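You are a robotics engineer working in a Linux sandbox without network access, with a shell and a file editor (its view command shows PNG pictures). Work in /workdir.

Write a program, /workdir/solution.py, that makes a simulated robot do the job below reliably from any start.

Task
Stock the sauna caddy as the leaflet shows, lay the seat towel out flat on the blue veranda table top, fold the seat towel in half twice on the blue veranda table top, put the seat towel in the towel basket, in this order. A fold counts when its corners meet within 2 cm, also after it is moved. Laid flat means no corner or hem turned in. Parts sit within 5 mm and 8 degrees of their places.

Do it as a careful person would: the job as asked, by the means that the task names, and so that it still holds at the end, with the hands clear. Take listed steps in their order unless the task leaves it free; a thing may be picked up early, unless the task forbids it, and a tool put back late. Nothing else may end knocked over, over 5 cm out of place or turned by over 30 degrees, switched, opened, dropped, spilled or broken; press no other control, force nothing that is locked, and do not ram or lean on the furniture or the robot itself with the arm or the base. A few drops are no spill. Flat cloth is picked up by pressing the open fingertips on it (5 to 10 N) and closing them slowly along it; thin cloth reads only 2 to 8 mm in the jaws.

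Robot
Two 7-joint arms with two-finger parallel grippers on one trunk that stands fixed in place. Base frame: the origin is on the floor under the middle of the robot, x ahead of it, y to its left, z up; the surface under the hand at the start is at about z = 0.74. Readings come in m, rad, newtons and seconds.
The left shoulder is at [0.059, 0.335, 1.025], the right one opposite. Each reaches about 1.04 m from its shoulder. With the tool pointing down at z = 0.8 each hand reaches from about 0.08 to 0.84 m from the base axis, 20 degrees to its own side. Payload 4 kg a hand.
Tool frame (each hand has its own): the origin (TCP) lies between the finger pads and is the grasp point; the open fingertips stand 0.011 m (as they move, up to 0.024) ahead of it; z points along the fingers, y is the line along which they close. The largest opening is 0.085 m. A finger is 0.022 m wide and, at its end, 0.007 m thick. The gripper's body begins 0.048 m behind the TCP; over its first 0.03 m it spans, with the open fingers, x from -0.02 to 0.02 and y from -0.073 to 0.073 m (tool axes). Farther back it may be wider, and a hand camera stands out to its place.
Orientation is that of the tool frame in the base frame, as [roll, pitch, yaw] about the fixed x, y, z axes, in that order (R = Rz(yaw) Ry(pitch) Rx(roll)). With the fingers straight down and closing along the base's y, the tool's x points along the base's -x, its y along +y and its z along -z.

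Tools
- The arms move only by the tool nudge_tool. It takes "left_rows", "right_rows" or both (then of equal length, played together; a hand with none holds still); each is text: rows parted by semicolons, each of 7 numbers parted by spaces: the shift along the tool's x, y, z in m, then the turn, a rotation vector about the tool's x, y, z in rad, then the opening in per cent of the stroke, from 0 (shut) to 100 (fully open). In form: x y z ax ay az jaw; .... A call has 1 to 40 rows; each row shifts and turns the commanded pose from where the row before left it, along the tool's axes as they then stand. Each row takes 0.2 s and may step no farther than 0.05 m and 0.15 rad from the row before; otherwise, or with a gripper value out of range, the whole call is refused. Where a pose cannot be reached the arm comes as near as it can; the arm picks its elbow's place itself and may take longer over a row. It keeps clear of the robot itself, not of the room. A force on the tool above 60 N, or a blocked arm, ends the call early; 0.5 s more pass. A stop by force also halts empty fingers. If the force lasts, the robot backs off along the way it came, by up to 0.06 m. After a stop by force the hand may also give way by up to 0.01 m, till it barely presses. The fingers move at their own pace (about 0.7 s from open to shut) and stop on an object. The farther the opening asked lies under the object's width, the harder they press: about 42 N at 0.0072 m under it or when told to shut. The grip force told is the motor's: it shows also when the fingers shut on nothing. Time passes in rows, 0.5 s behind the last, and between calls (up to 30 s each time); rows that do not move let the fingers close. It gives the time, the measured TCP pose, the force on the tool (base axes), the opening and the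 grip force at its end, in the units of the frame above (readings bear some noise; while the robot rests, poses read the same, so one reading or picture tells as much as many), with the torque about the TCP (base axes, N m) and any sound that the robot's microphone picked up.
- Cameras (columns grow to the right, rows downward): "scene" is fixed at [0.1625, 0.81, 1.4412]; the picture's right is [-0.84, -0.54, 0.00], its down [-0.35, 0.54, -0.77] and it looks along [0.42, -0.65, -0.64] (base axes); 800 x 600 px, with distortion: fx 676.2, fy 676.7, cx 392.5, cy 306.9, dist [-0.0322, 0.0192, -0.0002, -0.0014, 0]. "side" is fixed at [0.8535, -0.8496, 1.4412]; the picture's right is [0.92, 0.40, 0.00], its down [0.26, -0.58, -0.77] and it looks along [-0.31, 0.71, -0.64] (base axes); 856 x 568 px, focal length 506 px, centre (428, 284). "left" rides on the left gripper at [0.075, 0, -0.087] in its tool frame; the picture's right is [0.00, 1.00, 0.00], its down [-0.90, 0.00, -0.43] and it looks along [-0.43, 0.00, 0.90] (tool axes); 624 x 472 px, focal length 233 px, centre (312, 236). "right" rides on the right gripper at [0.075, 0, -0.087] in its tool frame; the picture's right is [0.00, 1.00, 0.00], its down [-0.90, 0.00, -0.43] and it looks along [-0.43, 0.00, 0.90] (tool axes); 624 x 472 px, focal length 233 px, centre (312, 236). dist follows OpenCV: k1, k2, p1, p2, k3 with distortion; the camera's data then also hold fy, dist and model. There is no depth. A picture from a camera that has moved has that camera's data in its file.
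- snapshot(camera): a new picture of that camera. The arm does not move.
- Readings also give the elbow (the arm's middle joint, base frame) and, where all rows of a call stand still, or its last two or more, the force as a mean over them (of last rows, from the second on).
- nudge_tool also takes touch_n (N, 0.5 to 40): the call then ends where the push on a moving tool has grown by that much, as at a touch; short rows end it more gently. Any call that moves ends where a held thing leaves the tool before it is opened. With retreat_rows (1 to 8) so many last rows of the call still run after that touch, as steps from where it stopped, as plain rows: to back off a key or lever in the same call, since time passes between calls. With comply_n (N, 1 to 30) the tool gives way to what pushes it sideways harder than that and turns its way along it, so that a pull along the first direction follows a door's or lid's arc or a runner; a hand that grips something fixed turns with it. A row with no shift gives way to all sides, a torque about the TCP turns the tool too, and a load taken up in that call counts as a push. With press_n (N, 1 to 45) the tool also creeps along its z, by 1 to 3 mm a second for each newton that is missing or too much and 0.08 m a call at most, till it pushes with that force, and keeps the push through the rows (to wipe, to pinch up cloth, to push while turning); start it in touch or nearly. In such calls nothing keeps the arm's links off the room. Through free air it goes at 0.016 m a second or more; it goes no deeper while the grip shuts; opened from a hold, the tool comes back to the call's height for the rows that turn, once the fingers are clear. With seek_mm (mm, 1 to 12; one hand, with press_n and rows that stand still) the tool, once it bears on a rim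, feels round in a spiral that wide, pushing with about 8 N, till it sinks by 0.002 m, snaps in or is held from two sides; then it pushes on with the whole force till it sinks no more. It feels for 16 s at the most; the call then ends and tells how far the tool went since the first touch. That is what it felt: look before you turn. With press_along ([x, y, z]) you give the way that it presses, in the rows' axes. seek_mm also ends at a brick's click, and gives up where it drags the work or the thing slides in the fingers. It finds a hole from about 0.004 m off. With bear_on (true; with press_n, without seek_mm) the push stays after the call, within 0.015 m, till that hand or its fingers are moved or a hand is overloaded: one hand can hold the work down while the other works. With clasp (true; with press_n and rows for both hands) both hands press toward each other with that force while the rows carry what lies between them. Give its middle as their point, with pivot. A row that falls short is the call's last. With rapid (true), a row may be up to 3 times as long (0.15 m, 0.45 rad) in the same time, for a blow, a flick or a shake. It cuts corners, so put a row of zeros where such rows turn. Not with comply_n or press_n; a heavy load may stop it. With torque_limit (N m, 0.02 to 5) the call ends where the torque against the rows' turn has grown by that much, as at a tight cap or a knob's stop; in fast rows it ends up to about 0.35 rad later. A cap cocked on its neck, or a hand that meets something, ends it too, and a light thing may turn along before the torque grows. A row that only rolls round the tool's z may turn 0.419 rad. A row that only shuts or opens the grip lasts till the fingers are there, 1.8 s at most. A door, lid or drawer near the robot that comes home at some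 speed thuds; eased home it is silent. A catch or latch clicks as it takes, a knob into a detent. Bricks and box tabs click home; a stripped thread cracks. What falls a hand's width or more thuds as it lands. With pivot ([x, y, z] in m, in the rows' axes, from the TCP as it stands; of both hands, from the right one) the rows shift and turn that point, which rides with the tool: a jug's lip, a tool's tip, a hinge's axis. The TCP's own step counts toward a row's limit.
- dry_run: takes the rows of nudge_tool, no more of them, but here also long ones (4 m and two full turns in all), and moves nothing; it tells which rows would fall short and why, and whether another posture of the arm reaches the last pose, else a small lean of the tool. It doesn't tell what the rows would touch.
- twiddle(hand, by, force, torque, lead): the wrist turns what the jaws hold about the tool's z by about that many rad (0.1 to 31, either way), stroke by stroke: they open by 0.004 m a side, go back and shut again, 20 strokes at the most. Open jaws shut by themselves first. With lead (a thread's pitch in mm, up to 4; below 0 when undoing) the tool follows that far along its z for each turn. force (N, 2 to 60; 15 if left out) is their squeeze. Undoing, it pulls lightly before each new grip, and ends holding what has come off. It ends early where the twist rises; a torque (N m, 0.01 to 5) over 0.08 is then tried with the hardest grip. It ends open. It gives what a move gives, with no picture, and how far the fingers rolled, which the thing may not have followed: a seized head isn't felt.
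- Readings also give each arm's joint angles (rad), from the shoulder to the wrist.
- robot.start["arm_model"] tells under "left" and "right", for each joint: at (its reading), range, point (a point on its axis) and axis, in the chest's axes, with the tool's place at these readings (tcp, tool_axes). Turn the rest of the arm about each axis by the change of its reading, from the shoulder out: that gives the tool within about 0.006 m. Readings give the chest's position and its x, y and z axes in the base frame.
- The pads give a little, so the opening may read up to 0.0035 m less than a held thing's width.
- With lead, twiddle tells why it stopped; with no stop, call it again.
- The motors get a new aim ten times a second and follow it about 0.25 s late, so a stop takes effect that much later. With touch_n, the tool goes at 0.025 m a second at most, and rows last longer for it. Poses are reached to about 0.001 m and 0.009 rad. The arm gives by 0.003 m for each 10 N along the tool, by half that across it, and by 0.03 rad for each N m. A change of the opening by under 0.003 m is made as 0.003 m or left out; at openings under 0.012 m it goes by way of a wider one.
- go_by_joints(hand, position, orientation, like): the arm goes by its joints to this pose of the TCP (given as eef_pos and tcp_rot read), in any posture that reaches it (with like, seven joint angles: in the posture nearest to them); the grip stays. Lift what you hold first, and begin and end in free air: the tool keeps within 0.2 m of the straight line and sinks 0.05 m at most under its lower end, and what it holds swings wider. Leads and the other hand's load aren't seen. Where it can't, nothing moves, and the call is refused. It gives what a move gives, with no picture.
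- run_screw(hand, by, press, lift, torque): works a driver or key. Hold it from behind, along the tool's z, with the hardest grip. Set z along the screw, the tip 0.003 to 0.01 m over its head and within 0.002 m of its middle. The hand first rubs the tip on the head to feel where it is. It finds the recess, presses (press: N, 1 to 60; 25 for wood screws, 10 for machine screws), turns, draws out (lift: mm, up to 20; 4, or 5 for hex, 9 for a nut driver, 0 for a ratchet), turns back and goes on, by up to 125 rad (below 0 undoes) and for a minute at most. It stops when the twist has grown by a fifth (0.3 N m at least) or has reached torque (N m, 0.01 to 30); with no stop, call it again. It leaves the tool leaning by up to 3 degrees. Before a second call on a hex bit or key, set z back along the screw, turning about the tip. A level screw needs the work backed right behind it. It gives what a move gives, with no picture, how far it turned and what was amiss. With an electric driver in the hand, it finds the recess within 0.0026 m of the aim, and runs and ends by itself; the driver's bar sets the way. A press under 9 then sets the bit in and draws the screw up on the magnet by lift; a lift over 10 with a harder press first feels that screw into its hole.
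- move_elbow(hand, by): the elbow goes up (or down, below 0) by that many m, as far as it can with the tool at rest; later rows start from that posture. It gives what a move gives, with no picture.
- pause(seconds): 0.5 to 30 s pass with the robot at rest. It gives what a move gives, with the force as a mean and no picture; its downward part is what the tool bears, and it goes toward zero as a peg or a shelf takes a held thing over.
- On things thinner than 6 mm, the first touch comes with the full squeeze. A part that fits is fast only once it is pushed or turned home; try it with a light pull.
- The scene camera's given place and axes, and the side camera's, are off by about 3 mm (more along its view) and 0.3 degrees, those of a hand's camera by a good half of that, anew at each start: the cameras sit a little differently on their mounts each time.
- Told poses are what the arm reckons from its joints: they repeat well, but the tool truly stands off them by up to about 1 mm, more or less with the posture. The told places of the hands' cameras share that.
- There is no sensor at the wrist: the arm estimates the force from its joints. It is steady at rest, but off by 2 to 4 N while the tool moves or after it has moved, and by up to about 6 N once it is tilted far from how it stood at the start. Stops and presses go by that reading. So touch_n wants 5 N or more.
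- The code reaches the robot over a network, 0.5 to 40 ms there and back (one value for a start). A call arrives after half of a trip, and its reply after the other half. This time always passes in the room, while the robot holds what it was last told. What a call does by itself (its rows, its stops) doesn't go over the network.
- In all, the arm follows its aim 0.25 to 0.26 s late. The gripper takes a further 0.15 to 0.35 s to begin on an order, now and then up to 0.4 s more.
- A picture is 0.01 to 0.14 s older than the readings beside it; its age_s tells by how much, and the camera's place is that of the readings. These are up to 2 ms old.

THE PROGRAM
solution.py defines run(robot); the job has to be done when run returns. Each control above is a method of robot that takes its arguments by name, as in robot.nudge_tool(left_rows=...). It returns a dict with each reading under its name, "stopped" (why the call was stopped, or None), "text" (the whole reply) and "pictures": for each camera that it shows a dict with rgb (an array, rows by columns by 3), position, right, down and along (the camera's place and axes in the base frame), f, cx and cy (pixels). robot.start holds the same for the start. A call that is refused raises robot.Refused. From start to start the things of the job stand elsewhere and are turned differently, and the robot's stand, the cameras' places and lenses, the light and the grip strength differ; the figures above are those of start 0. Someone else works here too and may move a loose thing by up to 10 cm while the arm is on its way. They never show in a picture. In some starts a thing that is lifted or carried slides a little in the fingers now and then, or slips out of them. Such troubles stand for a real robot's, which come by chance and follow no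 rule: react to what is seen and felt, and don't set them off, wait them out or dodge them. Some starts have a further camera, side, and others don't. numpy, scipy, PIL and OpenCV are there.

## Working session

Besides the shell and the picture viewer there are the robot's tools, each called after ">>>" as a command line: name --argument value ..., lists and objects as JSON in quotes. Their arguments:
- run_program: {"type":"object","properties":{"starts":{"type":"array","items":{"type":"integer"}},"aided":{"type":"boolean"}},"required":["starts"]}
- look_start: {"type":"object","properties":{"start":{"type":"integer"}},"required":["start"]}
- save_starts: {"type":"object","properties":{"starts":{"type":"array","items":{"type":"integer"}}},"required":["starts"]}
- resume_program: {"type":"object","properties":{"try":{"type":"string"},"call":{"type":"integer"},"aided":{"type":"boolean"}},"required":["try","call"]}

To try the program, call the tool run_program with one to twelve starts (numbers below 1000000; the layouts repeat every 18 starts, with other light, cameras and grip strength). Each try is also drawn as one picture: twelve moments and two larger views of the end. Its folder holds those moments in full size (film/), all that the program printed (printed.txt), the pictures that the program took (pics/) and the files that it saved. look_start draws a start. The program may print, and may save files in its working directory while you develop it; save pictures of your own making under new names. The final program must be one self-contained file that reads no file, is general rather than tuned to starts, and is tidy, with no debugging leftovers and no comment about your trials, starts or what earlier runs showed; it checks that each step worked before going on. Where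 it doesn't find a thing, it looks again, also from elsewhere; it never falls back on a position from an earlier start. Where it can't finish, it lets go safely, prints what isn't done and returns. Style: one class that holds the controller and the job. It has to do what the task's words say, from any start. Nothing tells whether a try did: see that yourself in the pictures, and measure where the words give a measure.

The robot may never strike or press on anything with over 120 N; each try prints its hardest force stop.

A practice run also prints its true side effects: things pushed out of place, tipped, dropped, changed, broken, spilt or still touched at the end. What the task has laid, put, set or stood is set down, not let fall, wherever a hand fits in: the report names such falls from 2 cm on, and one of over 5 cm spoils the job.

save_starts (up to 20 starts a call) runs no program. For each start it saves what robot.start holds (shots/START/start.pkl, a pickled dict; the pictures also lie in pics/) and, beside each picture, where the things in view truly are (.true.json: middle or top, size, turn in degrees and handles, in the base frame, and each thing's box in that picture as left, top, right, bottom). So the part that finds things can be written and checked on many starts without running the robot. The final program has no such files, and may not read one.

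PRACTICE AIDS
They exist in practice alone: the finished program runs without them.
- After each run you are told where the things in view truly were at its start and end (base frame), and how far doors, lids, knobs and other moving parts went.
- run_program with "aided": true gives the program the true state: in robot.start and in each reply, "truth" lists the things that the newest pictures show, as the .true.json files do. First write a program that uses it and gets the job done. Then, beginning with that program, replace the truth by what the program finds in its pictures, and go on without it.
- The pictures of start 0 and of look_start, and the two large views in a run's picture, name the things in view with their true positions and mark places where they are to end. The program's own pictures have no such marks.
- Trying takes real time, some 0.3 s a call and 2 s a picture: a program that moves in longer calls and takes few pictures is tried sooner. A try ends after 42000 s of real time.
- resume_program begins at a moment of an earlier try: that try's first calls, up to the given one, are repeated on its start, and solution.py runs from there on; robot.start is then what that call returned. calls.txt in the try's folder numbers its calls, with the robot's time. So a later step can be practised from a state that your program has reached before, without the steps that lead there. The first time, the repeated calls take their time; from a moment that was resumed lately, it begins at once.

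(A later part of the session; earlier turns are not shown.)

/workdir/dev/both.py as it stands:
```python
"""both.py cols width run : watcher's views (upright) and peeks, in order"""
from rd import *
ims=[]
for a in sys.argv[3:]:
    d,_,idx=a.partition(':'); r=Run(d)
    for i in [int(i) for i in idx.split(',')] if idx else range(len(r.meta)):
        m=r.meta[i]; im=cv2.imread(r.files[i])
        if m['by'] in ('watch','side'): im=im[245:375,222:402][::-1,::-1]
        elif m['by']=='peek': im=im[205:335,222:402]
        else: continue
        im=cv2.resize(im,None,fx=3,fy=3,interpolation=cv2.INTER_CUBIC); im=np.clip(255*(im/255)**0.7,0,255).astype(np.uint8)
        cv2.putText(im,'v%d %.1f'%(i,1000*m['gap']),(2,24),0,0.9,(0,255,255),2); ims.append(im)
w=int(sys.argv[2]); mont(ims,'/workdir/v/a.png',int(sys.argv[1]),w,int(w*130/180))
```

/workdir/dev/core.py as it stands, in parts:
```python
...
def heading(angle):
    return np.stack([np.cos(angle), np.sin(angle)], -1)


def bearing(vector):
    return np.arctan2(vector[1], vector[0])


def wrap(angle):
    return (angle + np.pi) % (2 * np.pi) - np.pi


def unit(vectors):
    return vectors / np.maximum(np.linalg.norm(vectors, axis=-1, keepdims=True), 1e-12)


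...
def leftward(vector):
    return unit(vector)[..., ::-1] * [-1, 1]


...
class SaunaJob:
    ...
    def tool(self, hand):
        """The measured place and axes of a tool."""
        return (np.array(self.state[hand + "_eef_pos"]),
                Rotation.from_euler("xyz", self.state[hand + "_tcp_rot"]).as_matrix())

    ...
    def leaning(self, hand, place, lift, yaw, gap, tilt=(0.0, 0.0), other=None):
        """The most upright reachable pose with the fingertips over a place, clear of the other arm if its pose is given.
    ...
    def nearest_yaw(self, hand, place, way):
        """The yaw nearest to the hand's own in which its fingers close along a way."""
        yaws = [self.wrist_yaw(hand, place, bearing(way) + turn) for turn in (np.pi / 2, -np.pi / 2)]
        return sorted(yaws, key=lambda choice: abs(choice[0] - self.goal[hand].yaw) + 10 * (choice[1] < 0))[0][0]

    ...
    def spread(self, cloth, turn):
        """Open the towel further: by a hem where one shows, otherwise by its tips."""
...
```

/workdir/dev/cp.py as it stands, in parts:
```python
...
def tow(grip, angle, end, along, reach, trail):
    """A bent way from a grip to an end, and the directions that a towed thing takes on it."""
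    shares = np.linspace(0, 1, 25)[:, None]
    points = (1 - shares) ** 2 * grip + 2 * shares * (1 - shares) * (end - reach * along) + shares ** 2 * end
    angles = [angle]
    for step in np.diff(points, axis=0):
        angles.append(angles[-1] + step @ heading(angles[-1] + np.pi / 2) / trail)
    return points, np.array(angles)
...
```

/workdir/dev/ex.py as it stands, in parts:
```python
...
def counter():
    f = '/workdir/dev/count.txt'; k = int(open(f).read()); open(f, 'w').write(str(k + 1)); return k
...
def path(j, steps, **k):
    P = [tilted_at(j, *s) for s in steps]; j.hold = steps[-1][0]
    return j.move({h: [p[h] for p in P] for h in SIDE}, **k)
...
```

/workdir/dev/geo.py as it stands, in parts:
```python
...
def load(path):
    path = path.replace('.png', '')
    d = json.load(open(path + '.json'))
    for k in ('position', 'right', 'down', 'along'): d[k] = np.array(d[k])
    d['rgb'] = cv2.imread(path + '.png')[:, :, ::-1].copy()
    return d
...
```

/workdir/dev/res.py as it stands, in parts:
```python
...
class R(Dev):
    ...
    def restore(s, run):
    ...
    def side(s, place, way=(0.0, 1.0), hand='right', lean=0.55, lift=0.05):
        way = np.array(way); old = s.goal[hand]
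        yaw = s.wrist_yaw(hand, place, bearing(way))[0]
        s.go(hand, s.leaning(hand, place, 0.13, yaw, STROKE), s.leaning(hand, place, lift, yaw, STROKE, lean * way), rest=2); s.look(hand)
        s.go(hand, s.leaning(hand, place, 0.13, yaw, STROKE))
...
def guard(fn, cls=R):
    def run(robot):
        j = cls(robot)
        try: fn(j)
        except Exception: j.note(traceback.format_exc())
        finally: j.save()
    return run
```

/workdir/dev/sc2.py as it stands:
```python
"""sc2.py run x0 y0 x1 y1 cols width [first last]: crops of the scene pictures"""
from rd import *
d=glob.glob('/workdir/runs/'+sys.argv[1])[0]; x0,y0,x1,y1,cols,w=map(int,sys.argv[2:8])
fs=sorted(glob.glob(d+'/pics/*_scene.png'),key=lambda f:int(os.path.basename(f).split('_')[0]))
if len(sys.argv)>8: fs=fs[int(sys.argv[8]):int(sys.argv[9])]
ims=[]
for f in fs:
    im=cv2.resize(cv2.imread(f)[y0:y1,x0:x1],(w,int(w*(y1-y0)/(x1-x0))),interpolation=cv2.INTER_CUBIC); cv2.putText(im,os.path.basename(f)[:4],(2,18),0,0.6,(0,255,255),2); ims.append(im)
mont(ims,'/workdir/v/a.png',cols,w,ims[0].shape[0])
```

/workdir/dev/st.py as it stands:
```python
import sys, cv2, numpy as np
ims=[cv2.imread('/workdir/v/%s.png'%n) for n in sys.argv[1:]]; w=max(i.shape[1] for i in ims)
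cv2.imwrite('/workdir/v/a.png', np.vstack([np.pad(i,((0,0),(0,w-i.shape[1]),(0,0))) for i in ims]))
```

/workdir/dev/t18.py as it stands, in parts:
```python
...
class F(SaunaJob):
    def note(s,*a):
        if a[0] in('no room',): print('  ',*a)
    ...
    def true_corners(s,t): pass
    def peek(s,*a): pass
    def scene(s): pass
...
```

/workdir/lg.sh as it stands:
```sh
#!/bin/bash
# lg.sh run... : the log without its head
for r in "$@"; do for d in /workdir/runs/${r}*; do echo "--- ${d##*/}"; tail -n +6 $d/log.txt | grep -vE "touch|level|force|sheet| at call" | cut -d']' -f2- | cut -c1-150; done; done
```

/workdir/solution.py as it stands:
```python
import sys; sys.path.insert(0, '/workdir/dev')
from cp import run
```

```bash
cd /workdir/dev && ../lg.sh 074; grep LEFT ../runs/074*/log.txt; python sc2.py '074*' 440 60 680 330 7 230 -7 99; cp ../v/a.png ../v/b.png; python both.py 5 320 '074*'; cp ../v/a.png ../v/c.png; python st.py b c
```

```text
--- 074_start11
 VAR {}
 C quarter [[318, -151, 17], [317, -158, 0], [318, -151, 4], [322, -165, 9]] 0.761
 shut [(0.0072, [-0.9, -5.1, 17.8])]
 eased [0.0047]
 C pinched [[342, -111, 44], [349, -116, 8], [347, -114, 25], [354, -120, 17]] 0.785
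    dir -129 hand -127 centre [-276.  283.]
 final -61 -61 [[0.355, -0.116], [0.411, -0.263], [0.466, -0.374], [0.52, -0.45], [0.573, -0.491]]
 C third [[417, -303, 126], [426, -305, 90], [423, -304, 107], [433, -305, 100]] 0.867
    dir -93 hand -90 centre [-170.  118.]
 C two [[490, -433, 109], [499, -431, 73], [496, -431, 90], [506, -429, 82]] 0.85
    dir -70 hand -74 centre [-84.  32.]
 C down [[563, -496, 52], [572, -493, 16], [569, -494, 33], [578, -490, 25]] 0.793
    dir -58 hand -61 centre [-10.  -3.]
 C left [[586, -533, 35], [586, -520, 5], [586, -525, 19], [592, -525, 7]] 0.776
    dir -59 hand -61 centre [-6. -5.]
 == left 32
 C stowed [[586, -533, 35], [586, -520, 5], [586, -525, 19], [592, -525, 7]] 0.776
 == stowed 32
[23 v5 t519 r171] LEFT at call 23 [ 0.5727 -0.4909] -1.0680707673233913
```

View /workdir/v/a.png

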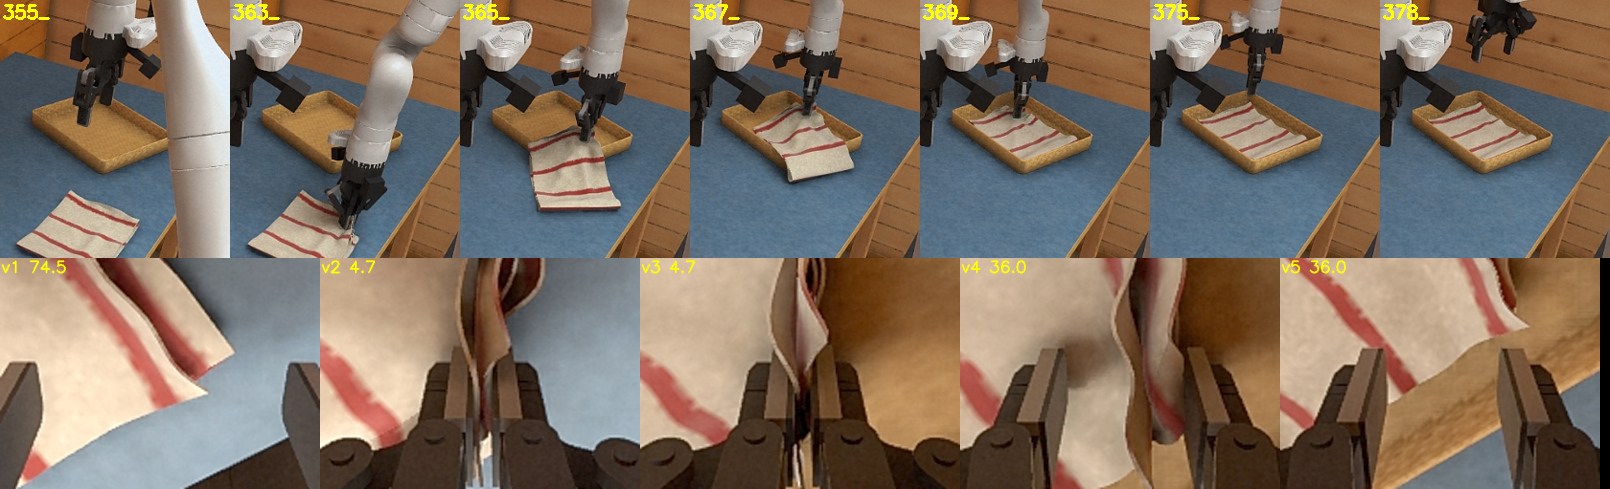

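```bash
cd /workdir/dev && cat > ti.py <<'E'
"""tip ironing in the basket"""
from o2 import *
import o2
class T(O):
    def stamp(s, hand, tip, way, pin, floor, clear, stamps, push):
        yaw = s.nearest_yaw(hand, tip, way)
        def at(gap, lift, rise):
            return s.leaning(hand, tip + (gap / 2 - pin) * way, floor + lift + min(rise, 0), yaw, gap, rise / (gap + 0.007) * way)
        s.go(hand, *(at(s.G0, lift, clear) for lift in (0.06, 0.03)), rest=1)
        s.go(hand, at(s.G0, -0.004, clear), touch_n=6)
        level = s.tool(hand)[0][2] - at(s.G0, 0.0, clear).z - s.PRESS
        s.note('level', round(level + s.PRESS, 4))
        now = s.G0
        for short in stamps:
            stroke = pin - short - 0.0035
            gaps = np.linspace(now, stroke, 2 + int((stroke - now) / 0.006))
            s.go(hand, *(at(late, level, clear)._replace(gap=gap) for late, gap in zip(np.r_[gaps[0], gaps[:-1]], gaps)), at(stroke, level, clear), rest=2)
            now = stroke
            s.true_corners('skimmed')
            if push:
                s.go(hand, *(at(stroke, level, rise) for rise in np.linspace(clear, -push, 4)[1:]), rest=3)
                s.note('F', s.state[hand + '_ft_force']); s.true_corners('stamp'); s.peek(hand)
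                s.go(hand, at(stroke, level, clear))
        s.go(hand, *(at(now, lift, clear) for lift in (0.03, 0.1)))
def main(j):
    j.restore('012_start11'); k = counter(); v = VARIANTS[k % len(VARIANTS)]
    j.__dict__.update(o2.BASE); j.__dict__.update(BASE); j.__dict__.update(v); j.note('VAR', v)
    way = heading(-1.068); tip = np.array([0.5727, -0.4909]) + j.TIP * way
    j.stamp('right', tip, way, j.PIN, 0.005, j.CLEAR, j.STAMPS, j.PUSH)
    j.go('right', j.goal['right'], rest=5)
    j.note('== ironed', spread(j.true_corners('ironed'))); j.scene()
BASE = dict(TIP=0.052, PIN=0.075, CLEAR=0.004, STAMPS=(0.004,), PUSH=0.006)
VARIANTS = [dict(), dict(STAMPS=(0.03, 0.015, 0.002))]
run = guard(main, T)
E
echo 0 > count.txt; sed -i 's/from cp import/from ti import/' ../solution.py; cat ../solution.py
```

```text
import sys; sys.path.insert(0, '/workdir/dev')
from ti import run
```

>>> resume_program --try "074_start11" --call 327 --aided true

```text
start 11: the program ran to its end; ended at 532 s after 12 calls; force stops 0; side effects: none; picture: runs/075_start11/film.png
truly, at the start (base frame, m): sauna caddy middle [0.518, 0.431, 0.751], turned -89.0 degrees; brown scent bottle middle [0.473, 0.252, 0.785], turned -10.0 degrees; green scent bottle middle [0.456, 0.054, 0.785], turned 76.0 degrees; grey scent bottle middle [0.583, 0.138, 0.785], turned 20.0 degrees; foot balm pot middle [0.299, 0.191, 0.766], turned 135.0 degrees; round yellow soap middle [0.364, 0.019, 0.758], turned -65.0 degrees; round bath brush middle [0.482, 0.181, 0.773], turned -59.0 degrees; berry cordial can middle [0.591, 0.212, 0.786], turned 46.0 degrees; berry cordial can middle [0.641, -0.006, 0.786], turned 26.0 degrees; seat towel middle [0.446, -0.115,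 0.759], its own corners [[0.456, -0.01, 0.741], [0.511, -0.158, 0.741], [0.392, -0.23, 0.742], [0.347, -0.063, 0.756]], 27% lying open; blue veranda table top top [0.62, -0.05, 0.74], turned -90.0 degrees; towel basket top [0.538, -0.43, 0.745], turned -114.0 degrees; towel basket middle [0.538, -0.43, 0.76], turned -114.0 degrees; sauna caddy leaflet middle [0.83, 0.223, 0.873], turned -95.0 degrees
truly, at the end (base frame, m): sauna caddy middle [0.518, 0.431, 0.751], turned -89.0 degrees; brown scent bottle middle [0.561, 0.468, 0.793], turned -92.0 degrees; green scent bottle middle [0.563, 0.397, 0.793], turned 136.0 degrees; grey scent bottle middle [0.483, 0.466, 0.793], turned 19.0 degrees; foot balm pot middle [0.484, 0.395, 0.774], turned 135.0 degrees; round yellow soap middle [0.405, 0.463, 0.766], turned -65.0 degrees; round bath brush middle [0.407, 0.393, 0.781], turned -59.0 degrees; berry cordial can middle [0.639, 0.399, 0.794], turned 39.0 degrees; berry cordial can middle [0.637, 0.47, 0.794], turned 25.0 degrees; seat towel middle [0.531, -0.428, 0.749], its own corners [[0.595, -0.543, 0.753], [0.591, -0.529, 0.746], [0.591, -0.528, 0.749], [0.596, -0.52, 0.746]], 27% lying open; blue veranda table top top [0.62, -0.05, 0.74], turned -90.0 degrees; towel basket top [0.538, -0.43, 0.745], turned -114.0 degrees; towel basket middle [0.538, -0.43, 0.76], turned -114.0 degrees
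```

```bash
cd /workdir/dev && tail -8 ../runs/074*/calls.txt | cut -c1-100; ../lg.sh 075; grep level ../runs/075*/log.txt
```

```text
323 517.6 s nudge_tool
324 517.6 s snapshot
325 518.8 s nudge_tool
326 518.8 s snapshot
327 518.8 s snapshot
328 523.6 s nudge_tool
329 523.6 s snapshot
330 523.6 s snapshot
--- 075_start11
 VAR {}
 C skimmed [[595, -542, 6], [592, -530, 5], [591, -529, 7], [598, -521, 5]] 0.767
 F [2.6, -2.1, 6.8]
 C stamp [[592, -538, 4], [589, -527, 4], [589, -526, 5], [597, -519, 5]] 0.767
 STOP stopped in row 3 (right hand): the held thing left the tool; the commanded pose is now the measured one
 C ironed [[595, -543, 12], [591, -529, 5], [591, -528, 8], [596, -520, 5]] 0.767
 == ironed 24
[2 v-1 t522 r11] level 0.0034
```

```bash
cd /workdir/dev && grep -E "C down|C two" ../runs/074*/log.txt | cut -c1-60; sed -n '316,326p' ../runs/074*/calls.txt | cut -c1-100; python - <<'E'
s=open('ti.py').read()
s=s.replace("""    way = heading(-1.068); tip = np.array([0.5727, -0.4909]) + j.TIP * way
""","""    way = heading(-1.068); end = np.array([0.5727, -0.4909]); tip = end + j.TIP * way
    hand = 'right'; j.goal[hand] = j.goal[hand]._replace(gap=0.0); yaw = j.goal[hand].yaw
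    at = lambda ahead, lift, gap, lean=j.LEAN: j.leaning(hand, end + ahead * way, lift, yaw, gap, lean * way)
    j.go(hand, at(0.0, j.HIGH, 0.0), rest=1); j.true_corners('leaned'); j.peek(hand)
    for ahead, lift, gap in j.OPEN: j.go(hand, at(ahead, lift, gap), rest=2)
    j.true_corners('open'); j.peek(hand)
    j.go(hand, at(ahead, 0.085, gap, 0.0), rest=1); j.true_corners('left')
    if j.SIDE: j.side(tip - 0.07 * leftward(way) - 0.02 * way, -leftward(way), hand, 0.5, 0.06)
""")
s=s.replace("j.note('== ironed', spread(j.true_corners('ironed'))); j.scene()","c = j.true_corners('ironed'); j.note('== ironed', spread(c), np.round(1000 * (c - c[1])[[3, 2, 0], :2] @ np.c_[way, leftward(way)]).tolist())")
s=s.replace("BASE = dict(TIP","BASE = dict(SIDE=0, LEAN=0.5, HIGH=0.02, OPEN=[(0.008, 0.02, 0.036)], TIP")
s=s.replace("VARIANTS = [dict(), dict(STAMPS=(0.03, 0.015, 0.002))]","VARIANTS = [dict(), dict(LEAN=0.0, HIGH=0.04, OPEN=[(0.008, 0.04, 0.036)]), dict(STAMPS=(0.04, 0.02, 0.002), PUSH=0.008)]")
open('ti.py','w').write(s)
E
echo 0 > count.txt
```

```text
[15 v2 t514 r131] C two [[490, -433, 109], [499, -431, 73], 
[17 v2 t516 r150] C down [[563, -496, 52], [572, -493, 16], 
316 511.4 s nudge_tool
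317 511.4 s snapshot
318 514.0 s nudge_tool
319 514.0 s snapshot
320 516.1 s nudge_tool
321 516.2 s snapshot
322 516.2 s snapshot
323 517.6 s nudge_tool
324 517.6 s snapshot
325 518.8 s nudge_tool
326 518.8 s snapshot
```

>>> resume_program --try "074_start11" --call 322 --aided true

```text
start 11: the program ran to its end; ended at 534 s after 19 calls; force stops 0; side effects: none; picture: runs/076_start11/film.png
truly, at the start (base frame, m): sauna caddy middle [0.518, 0.431, 0.751], turned -89.0 degrees; brown scent bottle middle [0.473, 0.252, 0.785], turned -10.0 degrees; green scent bottle middle [0.456, 0.054, 0.785], turned 76.0 degrees; grey scent bottle middle [0.583, 0.138, 0.785], turned 20.0 degrees; foot balm pot middle [0.299, 0.191, 0.766], turned 135.0 degrees; round yellow soap middle [0.364, 0.019, 0.758], turned -65.0 degrees; round bath brush middle [0.482, 0.181, 0.773], turned -59.0 degrees; berry cordial can middle [0.591, 0.212, 0.786], turned 46.0 degrees; berry cordial can middle [0.641, -0.006, 0.786], turned 26.0 degrees; seat towel middle [0.446, -0.115, 0.759], its own corners [[0.456, -0.01, 0.741], [0.511, -0.158, 0.741], [0.392, -0.23, 0.742], [0.347, -0.063, 0.756]], 27% lying open; blue veranda table top top [0.62, -0.05, 0.74], turned -90.0 degrees; towel basket top [0.538, -0.43, 0.745], turned -114.0 degrees; towel basket middle [0.538, -0.43, 0.76], turned -114.0 degrees; sauna caddy leaflet middle [0.83, 0.223, 0.873], turned -95.0 degrees
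truly, at the end (base frame, m): sauna caddy middle [0.518, 0.431, 0.751], turned -89.0 degrees; brown scent bottle middle [0.561, 0.468, 0.793], turned -92.0 degrees; green scent bottle middle [0.563, 0.397, 0.793], turned 136.0 degrees; grey scent bottle middle [0.483, 0.466, 0.793], turned 19.0 degrees; foot balm pot middle [0.484, 0.395, 0.774], turned 135.0 degrees; round yellow soap middle [0.405, 0.463, 0.766], turned -65.0 degrees; round bath brush middle [0.407, 0.393, 0.781], turned -59.0 degrees; berry cordial can middle [0.639, 0.399, 0.794], turned 39.0 degrees; berry cordial can middle [0.637, 0.47, 0.794], turned 25.0 degrees; seat towel middle [0.538, -0.438, 0.749], its own corners [[0.598, -0.554, 0.755], [0.595, -0.542, 0.746], [0.595, -0.541, 0.748], [0.608, -0.547, 0.746]], 26% lying open; blue veranda table top top [0.62, -0.05, 0.74], turned -90.0 degrees; towel basket top [0.538, -0.43, 0.745], turned -114.0 degrees; towel basket middle [0.538, -0.43, 0.76], turned -114.0 degrees
```

>>> resume_program --try "074_start11" --call 322 --aided true

```text
start 11: the program ran to its end; ended at 533 s after 19 calls; force stops 0; side effects: none; picture: runs/077_start11/film.png
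truly, at the start (base frame, m): sauna caddy middle [0.518, 0.431, 0.751], turned -89.0 degrees; brown scent bottle middle [0.473, 0.252, 0.785], turned -10.0 degrees; green scent bottle middle [0.456, 0.054, 0.785], turned 76.0 degrees; grey scent bottle middle [0.583, 0.138, 0.785], turned 20.0 degrees; foot balm pot middle [0.299, 0.191, 0.766], turned 135.0 degrees; round yellow soap middle [0.364, 0.019, 0.758], turned -65.0 degrees; round bath brush middle [0.482, 0.181, 0.773], turned -59.0 degrees; berry cordial can middle [0.591, 0.212, 0.786], turned 46.0 degrees; berry cordial can middle [0.641, -0.006, 0.786], turned 26.0 degrees; seat towel middle [0.446, -0.115, 0.759], its own corners [[0.456, -0.01, 0.741], [0.511, -0.158, 0.741], [0.392, -0.23, 0.742], [0.347, -0.063, 0.756]], 27% lying open; blue veranda table top top [0.62, -0.05, 0.74], turned -90.0 degrees; towel basket top [0.538, -0.43, 0.745], turned -114.0 degrees; towel basket middle [0.538, -0.43, 0.76], turned -114.0 degrees; sauna caddy leaflet middle [0.83, 0.223, 0.873], turned -95.0 degrees
truly, at the end (base frame, m): sauna caddy middle [0.518, 0.431, 0.751], turned -89.0 degrees; brown scent bottle middle [0.561, 0.468, 0.793], turned -92.0 degrees; green scent bottle middle [0.563, 0.397, 0.793], turned 136.0 degrees; grey scent bottle middle [0.483, 0.466, 0.793], turned 19.0 degrees; foot balm pot middle [0.484, 0.395, 0.774], turned 135.0 degrees; round yellow soap middle [0.405, 0.463, 0.766], turned -65.0 degrees; round bath brush middle [0.407, 0.393, 0.781], turned -59.0 degrees; berry cordial can middle [0.639, 0.399, 0.794], turned 39.0 degrees; berry cordial can middle [0.637, 0.47, 0.794], turned 25.0 degrees; seat towel middle [0.535, -0.435, 0.749], its own corners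 [[0.599, -0.55, 0.756], [0.594, -0.537, 0.746], [0.594, -0.537, 0.749], [0.606, -0.544, 0.746]], 26% lying open; blue veranda table top top [0.62, -0.05, 0.74], turned -90.0 degrees; towel basket top [0.538, -0.43, 0.745], turned -114.0 degrees; towel basket middle [0.538, -0.43, 0.76], turned -114.0 degrees
```

>>> resume_program --try "074_start11" --call 322 --aided true

```text
start 11: the program ran to its end; ended at 544 s after 31 calls; force stops 0; side effects: none; picture: runs/078_start11/film.png
truly, at the start (base frame, m): sauna caddy middle [0.518, 0.431, 0.751], turned -89.0 degrees; brown scent bottle middle [0.473, 0.252, 0.785], turned -10.0 degrees; green scent bottle middle [0.456, 0.054, 0.785], turned 76.0 degrees; grey scent bottle middle [0.583, 0.138, 0.785], turned 20.0 degrees; foot balm pot middle [0.299, 0.191, 0.766], turned 135.0 degrees; round yellow soap middle [0.364, 0.019, 0.758], turned -65.0 degrees; round bath brush middle [0.482, 0.181, 0.773], turned -59.0 degrees; berry cordial can middle [0.591, 0.212, 0.786], turned 46.0 degrees; berry cordial can middle [0.641, -0.006, 0.786], turned 26.0 degrees; seat towel middle [0.446, -0.115, 0.759], its own corners [[0.456, -0.01, 0.741], [0.511, -0.158, 0.741], [0.392, -0.23, 0.742], [0.347, -0.063, 0.756]], 27% lying open; blue veranda table top top [0.62, -0.05, 0.74], turned -90.0 degrees; towel basket top [0.538, -0.43, 0.745], turned -114.0 degrees; towel basket middle [0.538, -0.43, 0.76], turned -114.0 degrees; sauna caddy leaflet middle [0.83, 0.223, 0.873], turned -95.0 degrees
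truly, at the end (base frame, m): sauna caddy middle [0.518, 0.431, 0.751], turned -89.0 degrees; brown scent bottle middle [0.561, 0.468, 0.793], turned -92.0 degrees; green scent bottle middle [0.563, 0.397, 0.793], turned 136.0 degrees; grey scent bottle middle [0.483, 0.466, 0.793], turned 19.0 degrees; foot balm pot middle [0.484, 0.395, 0.774], turned 135.0 degrees; round yellow soap middle [0.405, 0.463, 0.766], turned -65.0 degrees; round bath brush middle [0.407, 0.393, 0.781], turned -59.0 degrees; berry cordial can middle [0.639, 0.399, 0.794], turned 39.0 degrees; berry cordial can middle [0.637, 0.47, 0.794], turned 25.0 degrees; seat towel middle [0.536, -0.434, 0.749], its own corners [[0.603, -0.551, 0.756], [0.598, -0.538, 0.746], [0.597, -0.538, 0.748], [0.611, -0.544, 0.746]], 26% lying open; blue veranda table top top [0.62, -0.05, 0.74], turned -90.0 degrees; towel basket top [0.538, -0.43, 0.745], turned -114.0 degrees; towel basket middle [0.538, -0.43, 0.76], turned -114.0 degrees
```

```bash
cd /workdir/dev && ../lg.sh 076 077 078; python both.py 6 270 '076*' '077*' '078*'
```

```text
--- 076_start11
 VAR {}
 C leaned [[553, -481, 52], [571, -493, 23], [564, -486, 37], [575, -485, 31]] 0.793
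 C open [[562, -511, 48], [592, -534, 5], [593, -540, 19], [584, -508, 43]] 0.789
 C left [[592, -548, 33], [592, -534, 5], [593, -540, 18], [605, -543, 13]] 0.774
 C skimmed [[600, -556, 10], [598, -544, 5], [597, -543, 6], [610, -550, 5]] 0.767
 F [2.8, -3.0, 6.4]
 C stamp [[595, -549, 7], [594, -537, 4], [593, -537, 5], [607, -544, 5]] 0.767
 STOP stopped in row 3 (right hand): the held thing left the tool; the commanded pose is now the measured one
 C ironed [[598, -554, 14], [595, -542, 5], [595, -541, 7], [608, -547, 5]] 0.767
 == ironed 15 [[11.0, 9.0], [-1.0, 0.0], [12.0, -3.0]]
--- 077_start11
 VAR {'LEAN': 0.0, 'HIGH': 0.04, 'OPEN': [(0.008, 0.04, 0.036)]}
 C leaned [[562, -497, 75], [571, -494, 39], [568, -494, 56], [577, -490, 48]] 0.816
 C open [[554, -490, 40], [590, -533, 5], [592, -537, 19], [586, -511, 42]] 0.783
 C left [[593, -545, 34], [590, -533, 5], [592, -537, 18], [600, -540, 8]] 0.775
 C skimmed [[600, -552, 9], [596, -538, 5], [595, -538, 6], [609, -546, 5]] 0.767
 F [2.4, -2.9, 8.0]
 C stamp [[597, -546, 6], [594, -534, 4], [594, -533, 5], [606, -540, 5]] 0.767
 STOP stopped in row 3 (right hand): the held thing left the tool; the commanded pose is now the measured one
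 C ironed [[599, -550, 15], [594, -537, 5], [594, -537, 8], [606, -544, 5]] 0.767
 == ironed 17 [[12.0, 7.0], [0.0, 0.0], [14.0, -2.0]]
--- 078_start11
 VAR {'STAMPS': (0.04, 0.02, 0.002), 'PUSH': 0.008}
 C leaned [[553, -482, 53], [570, -493, 23], [563, -487, 37], [574, -486, 31]] 0.794
 C open [[564, -512, 49], [594, -534, 5], [595, -539, 19], [584, -506, 44]] 0.79
 C left [[594, -547, 33], [594, -534, 5], [595, -540, 18], [607, -543, 13]] 0.774
 C skimmed [[597, -550, 25], [598, -540, 5], [597, -540, 10], [609, -542, 5]] 0.767
 F [2.6, -3.2, 8.7]
 C stamp [[590, -542, 21], [592, -534, 5], [591, -533, 8], [604, -535, 5]] 0.767
 C skimmed [[604, -552, 20], [600, -540, 5], [599, -540, 6], [613, -546, 5]] 0.767
 F [2.4, -3.1, 8.5]
 C stamp [[598, -544, 17], [594, -532, 5], [593, -531, 6], [607, -538, 6]] 0.767
 C skimmed [[605, -554, 9], [601, -542, 4], [600, -541, 5], [614, -547, 5]] 0.767
 F [1.5, -2.3, 8.4]
 C stamp [[601, -547, 7], [597, -535, 4], [596, -534, 5], [610, -540, 5]] 0.767
 STOP stopped in row 3 (right hand): the held thing left the tool; the commanded pose is now the measured one
 C ironed [[603, -551, 15], [598, -538, 5], [597, -538, 7], [611, -544, 5]] 0.767
 == ironed 17 [[12.0, 8.0], [-0.0, -1.0], [14.0, -2.0]]
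```

View /workdir/v/a.png

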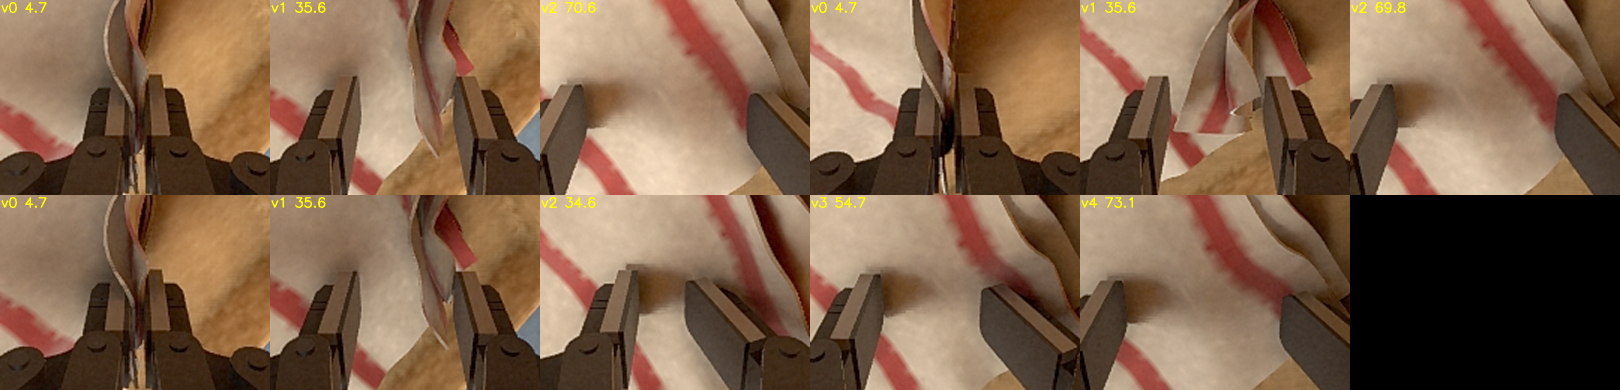

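```bash
cd /workdir/dev
python - <<'E'
import sys; sys.path.insert(0,'/workdir/dev')
from cp import *
import pickle
L=pickle.load(open('layouts.pkl','rb'))
for k,l in L.items():
    b=l['basket']; site=l['site']; out=[]
    for m in (1,-1):
        tip=site+(-0.165*m,-0.215+0.02); mid=tip+(0.0825*m,0.1075); way=unit(tip-mid); grip=tip-0.06*way
        ax=b[2]+(0 if m>0 else -np.pi); final=ax-m*np.arctan2(.33,.43); end=b[:2]+0.075*heading(final)
        r,(p,a)=min(((reach,tow(grip,bearing(way),end,heading(ax),reach,0.2)) for reach in np.arange(0,0.3,0.005)),key=lambda t:abs(t[1][1][-1]-final))
        slip=np.degrees(np.abs(wrap(np.arctan2(*np.diff(p,axis=0).T[::-1])-a[1:])).max())
        out.append(f"reach {r:.2f} err {np.degrees(a[-1]-final):4.0f} slip {slip:3.0f} minx-front {p[:,0].min()-l['front']:.2f}")
    print(k,b.round(2),round(l['front'],2),site.round(2),'|',' | '.join(out))
E
```

```text
0 [ 0.59 -0.42 -0.01] 0.37 [ 0.57 -0.  ] | reach 0.29 err   -8 slip  52 minx-front 0.05 | reach 0.29 err   13 slip  57 minx-front 0.16
1 [ 0.61 -0.44  0.02] 0.32 [ 0.5  -0.06] | reach 0.29 err    0 slip  44 minx-front 0.04 | reach 0.29 err   26 slip  72 minx-front 0.23
10 [ 0.55 -0.29 -0.01] 0.27 [0.49 0.11] | reach 0.29 err   -4 slip  47 minx-front 0.08 | reach 0.29 err   18 slip  63 minx-front 0.22
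2 [ 0.52 -0.41 -0.08] 0.24 [0.45 0.02] | reach 0.29 err   -1 slip  43 minx-front 0.07 | reach 0.29 err   22 slip  65 minx-front 0.21
3 [ 0.46 -0.28 -0.  ] 0.28 [0.54 0.13] | reach 0.29 err  -20 slip  64 minx-front 0.06 | reach 0.29 err    3 slip  46 minx-front 0.13
4 [ 0.49 -0.38 -0.29] 0.28 [0.48 0.04] | reach 0.29 err   -0 slip  44 minx-front 0.05 | reach 0.29 err   22 slip  65 minx-front 0.14
5 [ 0.48 -0.36  0.06] 0.32 [0.48 0.03] | reach 0.29 err  -14 slip  59 minx-front 0.00 | reach 0.29 err    9 slip  54 minx-front 0.10
7 [ 0.5  -0.38  0.05] 0.22 [0.46 0.02] | reach 0.29 err   -8 slip  51 minx-front 0.10 | reach 0.29 err   14 slip  59 minx-front 0.22
8 [ 0.47 -0.42 -0.29] 0.28 [0.48 0.  ] | reach 0.29 err   -1 slip  45 minx-front 0.04 | reach 0.29 err   20 slip  62 minx-front 0.12
11 [ 0.54 -0.42 -0.41] 0.27 [0.49 0.02] | reach 0.13 err   -0 slip  48 minx-front 0.09 | reach 0.29 err   33 slip  74 minx-front 0.19
12 [ 0.5  -0.39  0.23] 0.22 [0.48 0.02] | reach 0.29 err  -18 slip  61 minx-front 0.12 | reach 0.29 err    4 slip  50 minx-front 0.23
13 [ 0.44 -0.39 -0.01] 0.27 [ 0.48 -0.02] | reach 0.29 err  -17 slip  64 minx-front 0.03 | reach 0.29 err    8 slip  55 minx-front 0.10
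14 [ 0.58 -0.29 -0.03] 0.27 [0.48 0.11] | reach 0.28 err   -0 slip  42 minx-front 0.08 | reach 0.29 err   25 slip  70 minx-front 0.25
15 [ 0.59 -0.4  -0.11] 0.37 [ 0.56 -0.01] | reach 0.29 err   -5 slip  51 minx-front 0.04 | reach 0.29 err   18 slip  62 minx-front 0.15
16 [ 0.46 -0.41  0.11] 0.23 [0.44 0.02] | reach 0.29 err  -12 slip  55 minx-front 0.07 | reach 0.29 err    8 slip  51 minx-front 0.18
17 [ 0.48 -0.28  0.27] 0.27 [0.48 0.14] | reach 0.29 err  -21 slip  64 minx-front 0.06 | reach 0.29 err    2 slip  46 minx-front 0.16
6 [ 0.55 -0.38  0.16] 0.23 [0.44 0.04] | reach 0.29 err   -6 slip  46 minx-front 0.09 | reach 0.29 err   16 slip  59 minx-front 0.27
9 [ 0.51 -0.35 -0.07] 0.33 [0.5  0.03] | reach 0.29 err   -9 slip  56 minx-front 0.02 | reach 0.29 err   14 slip  60 minx-front 0.12
```

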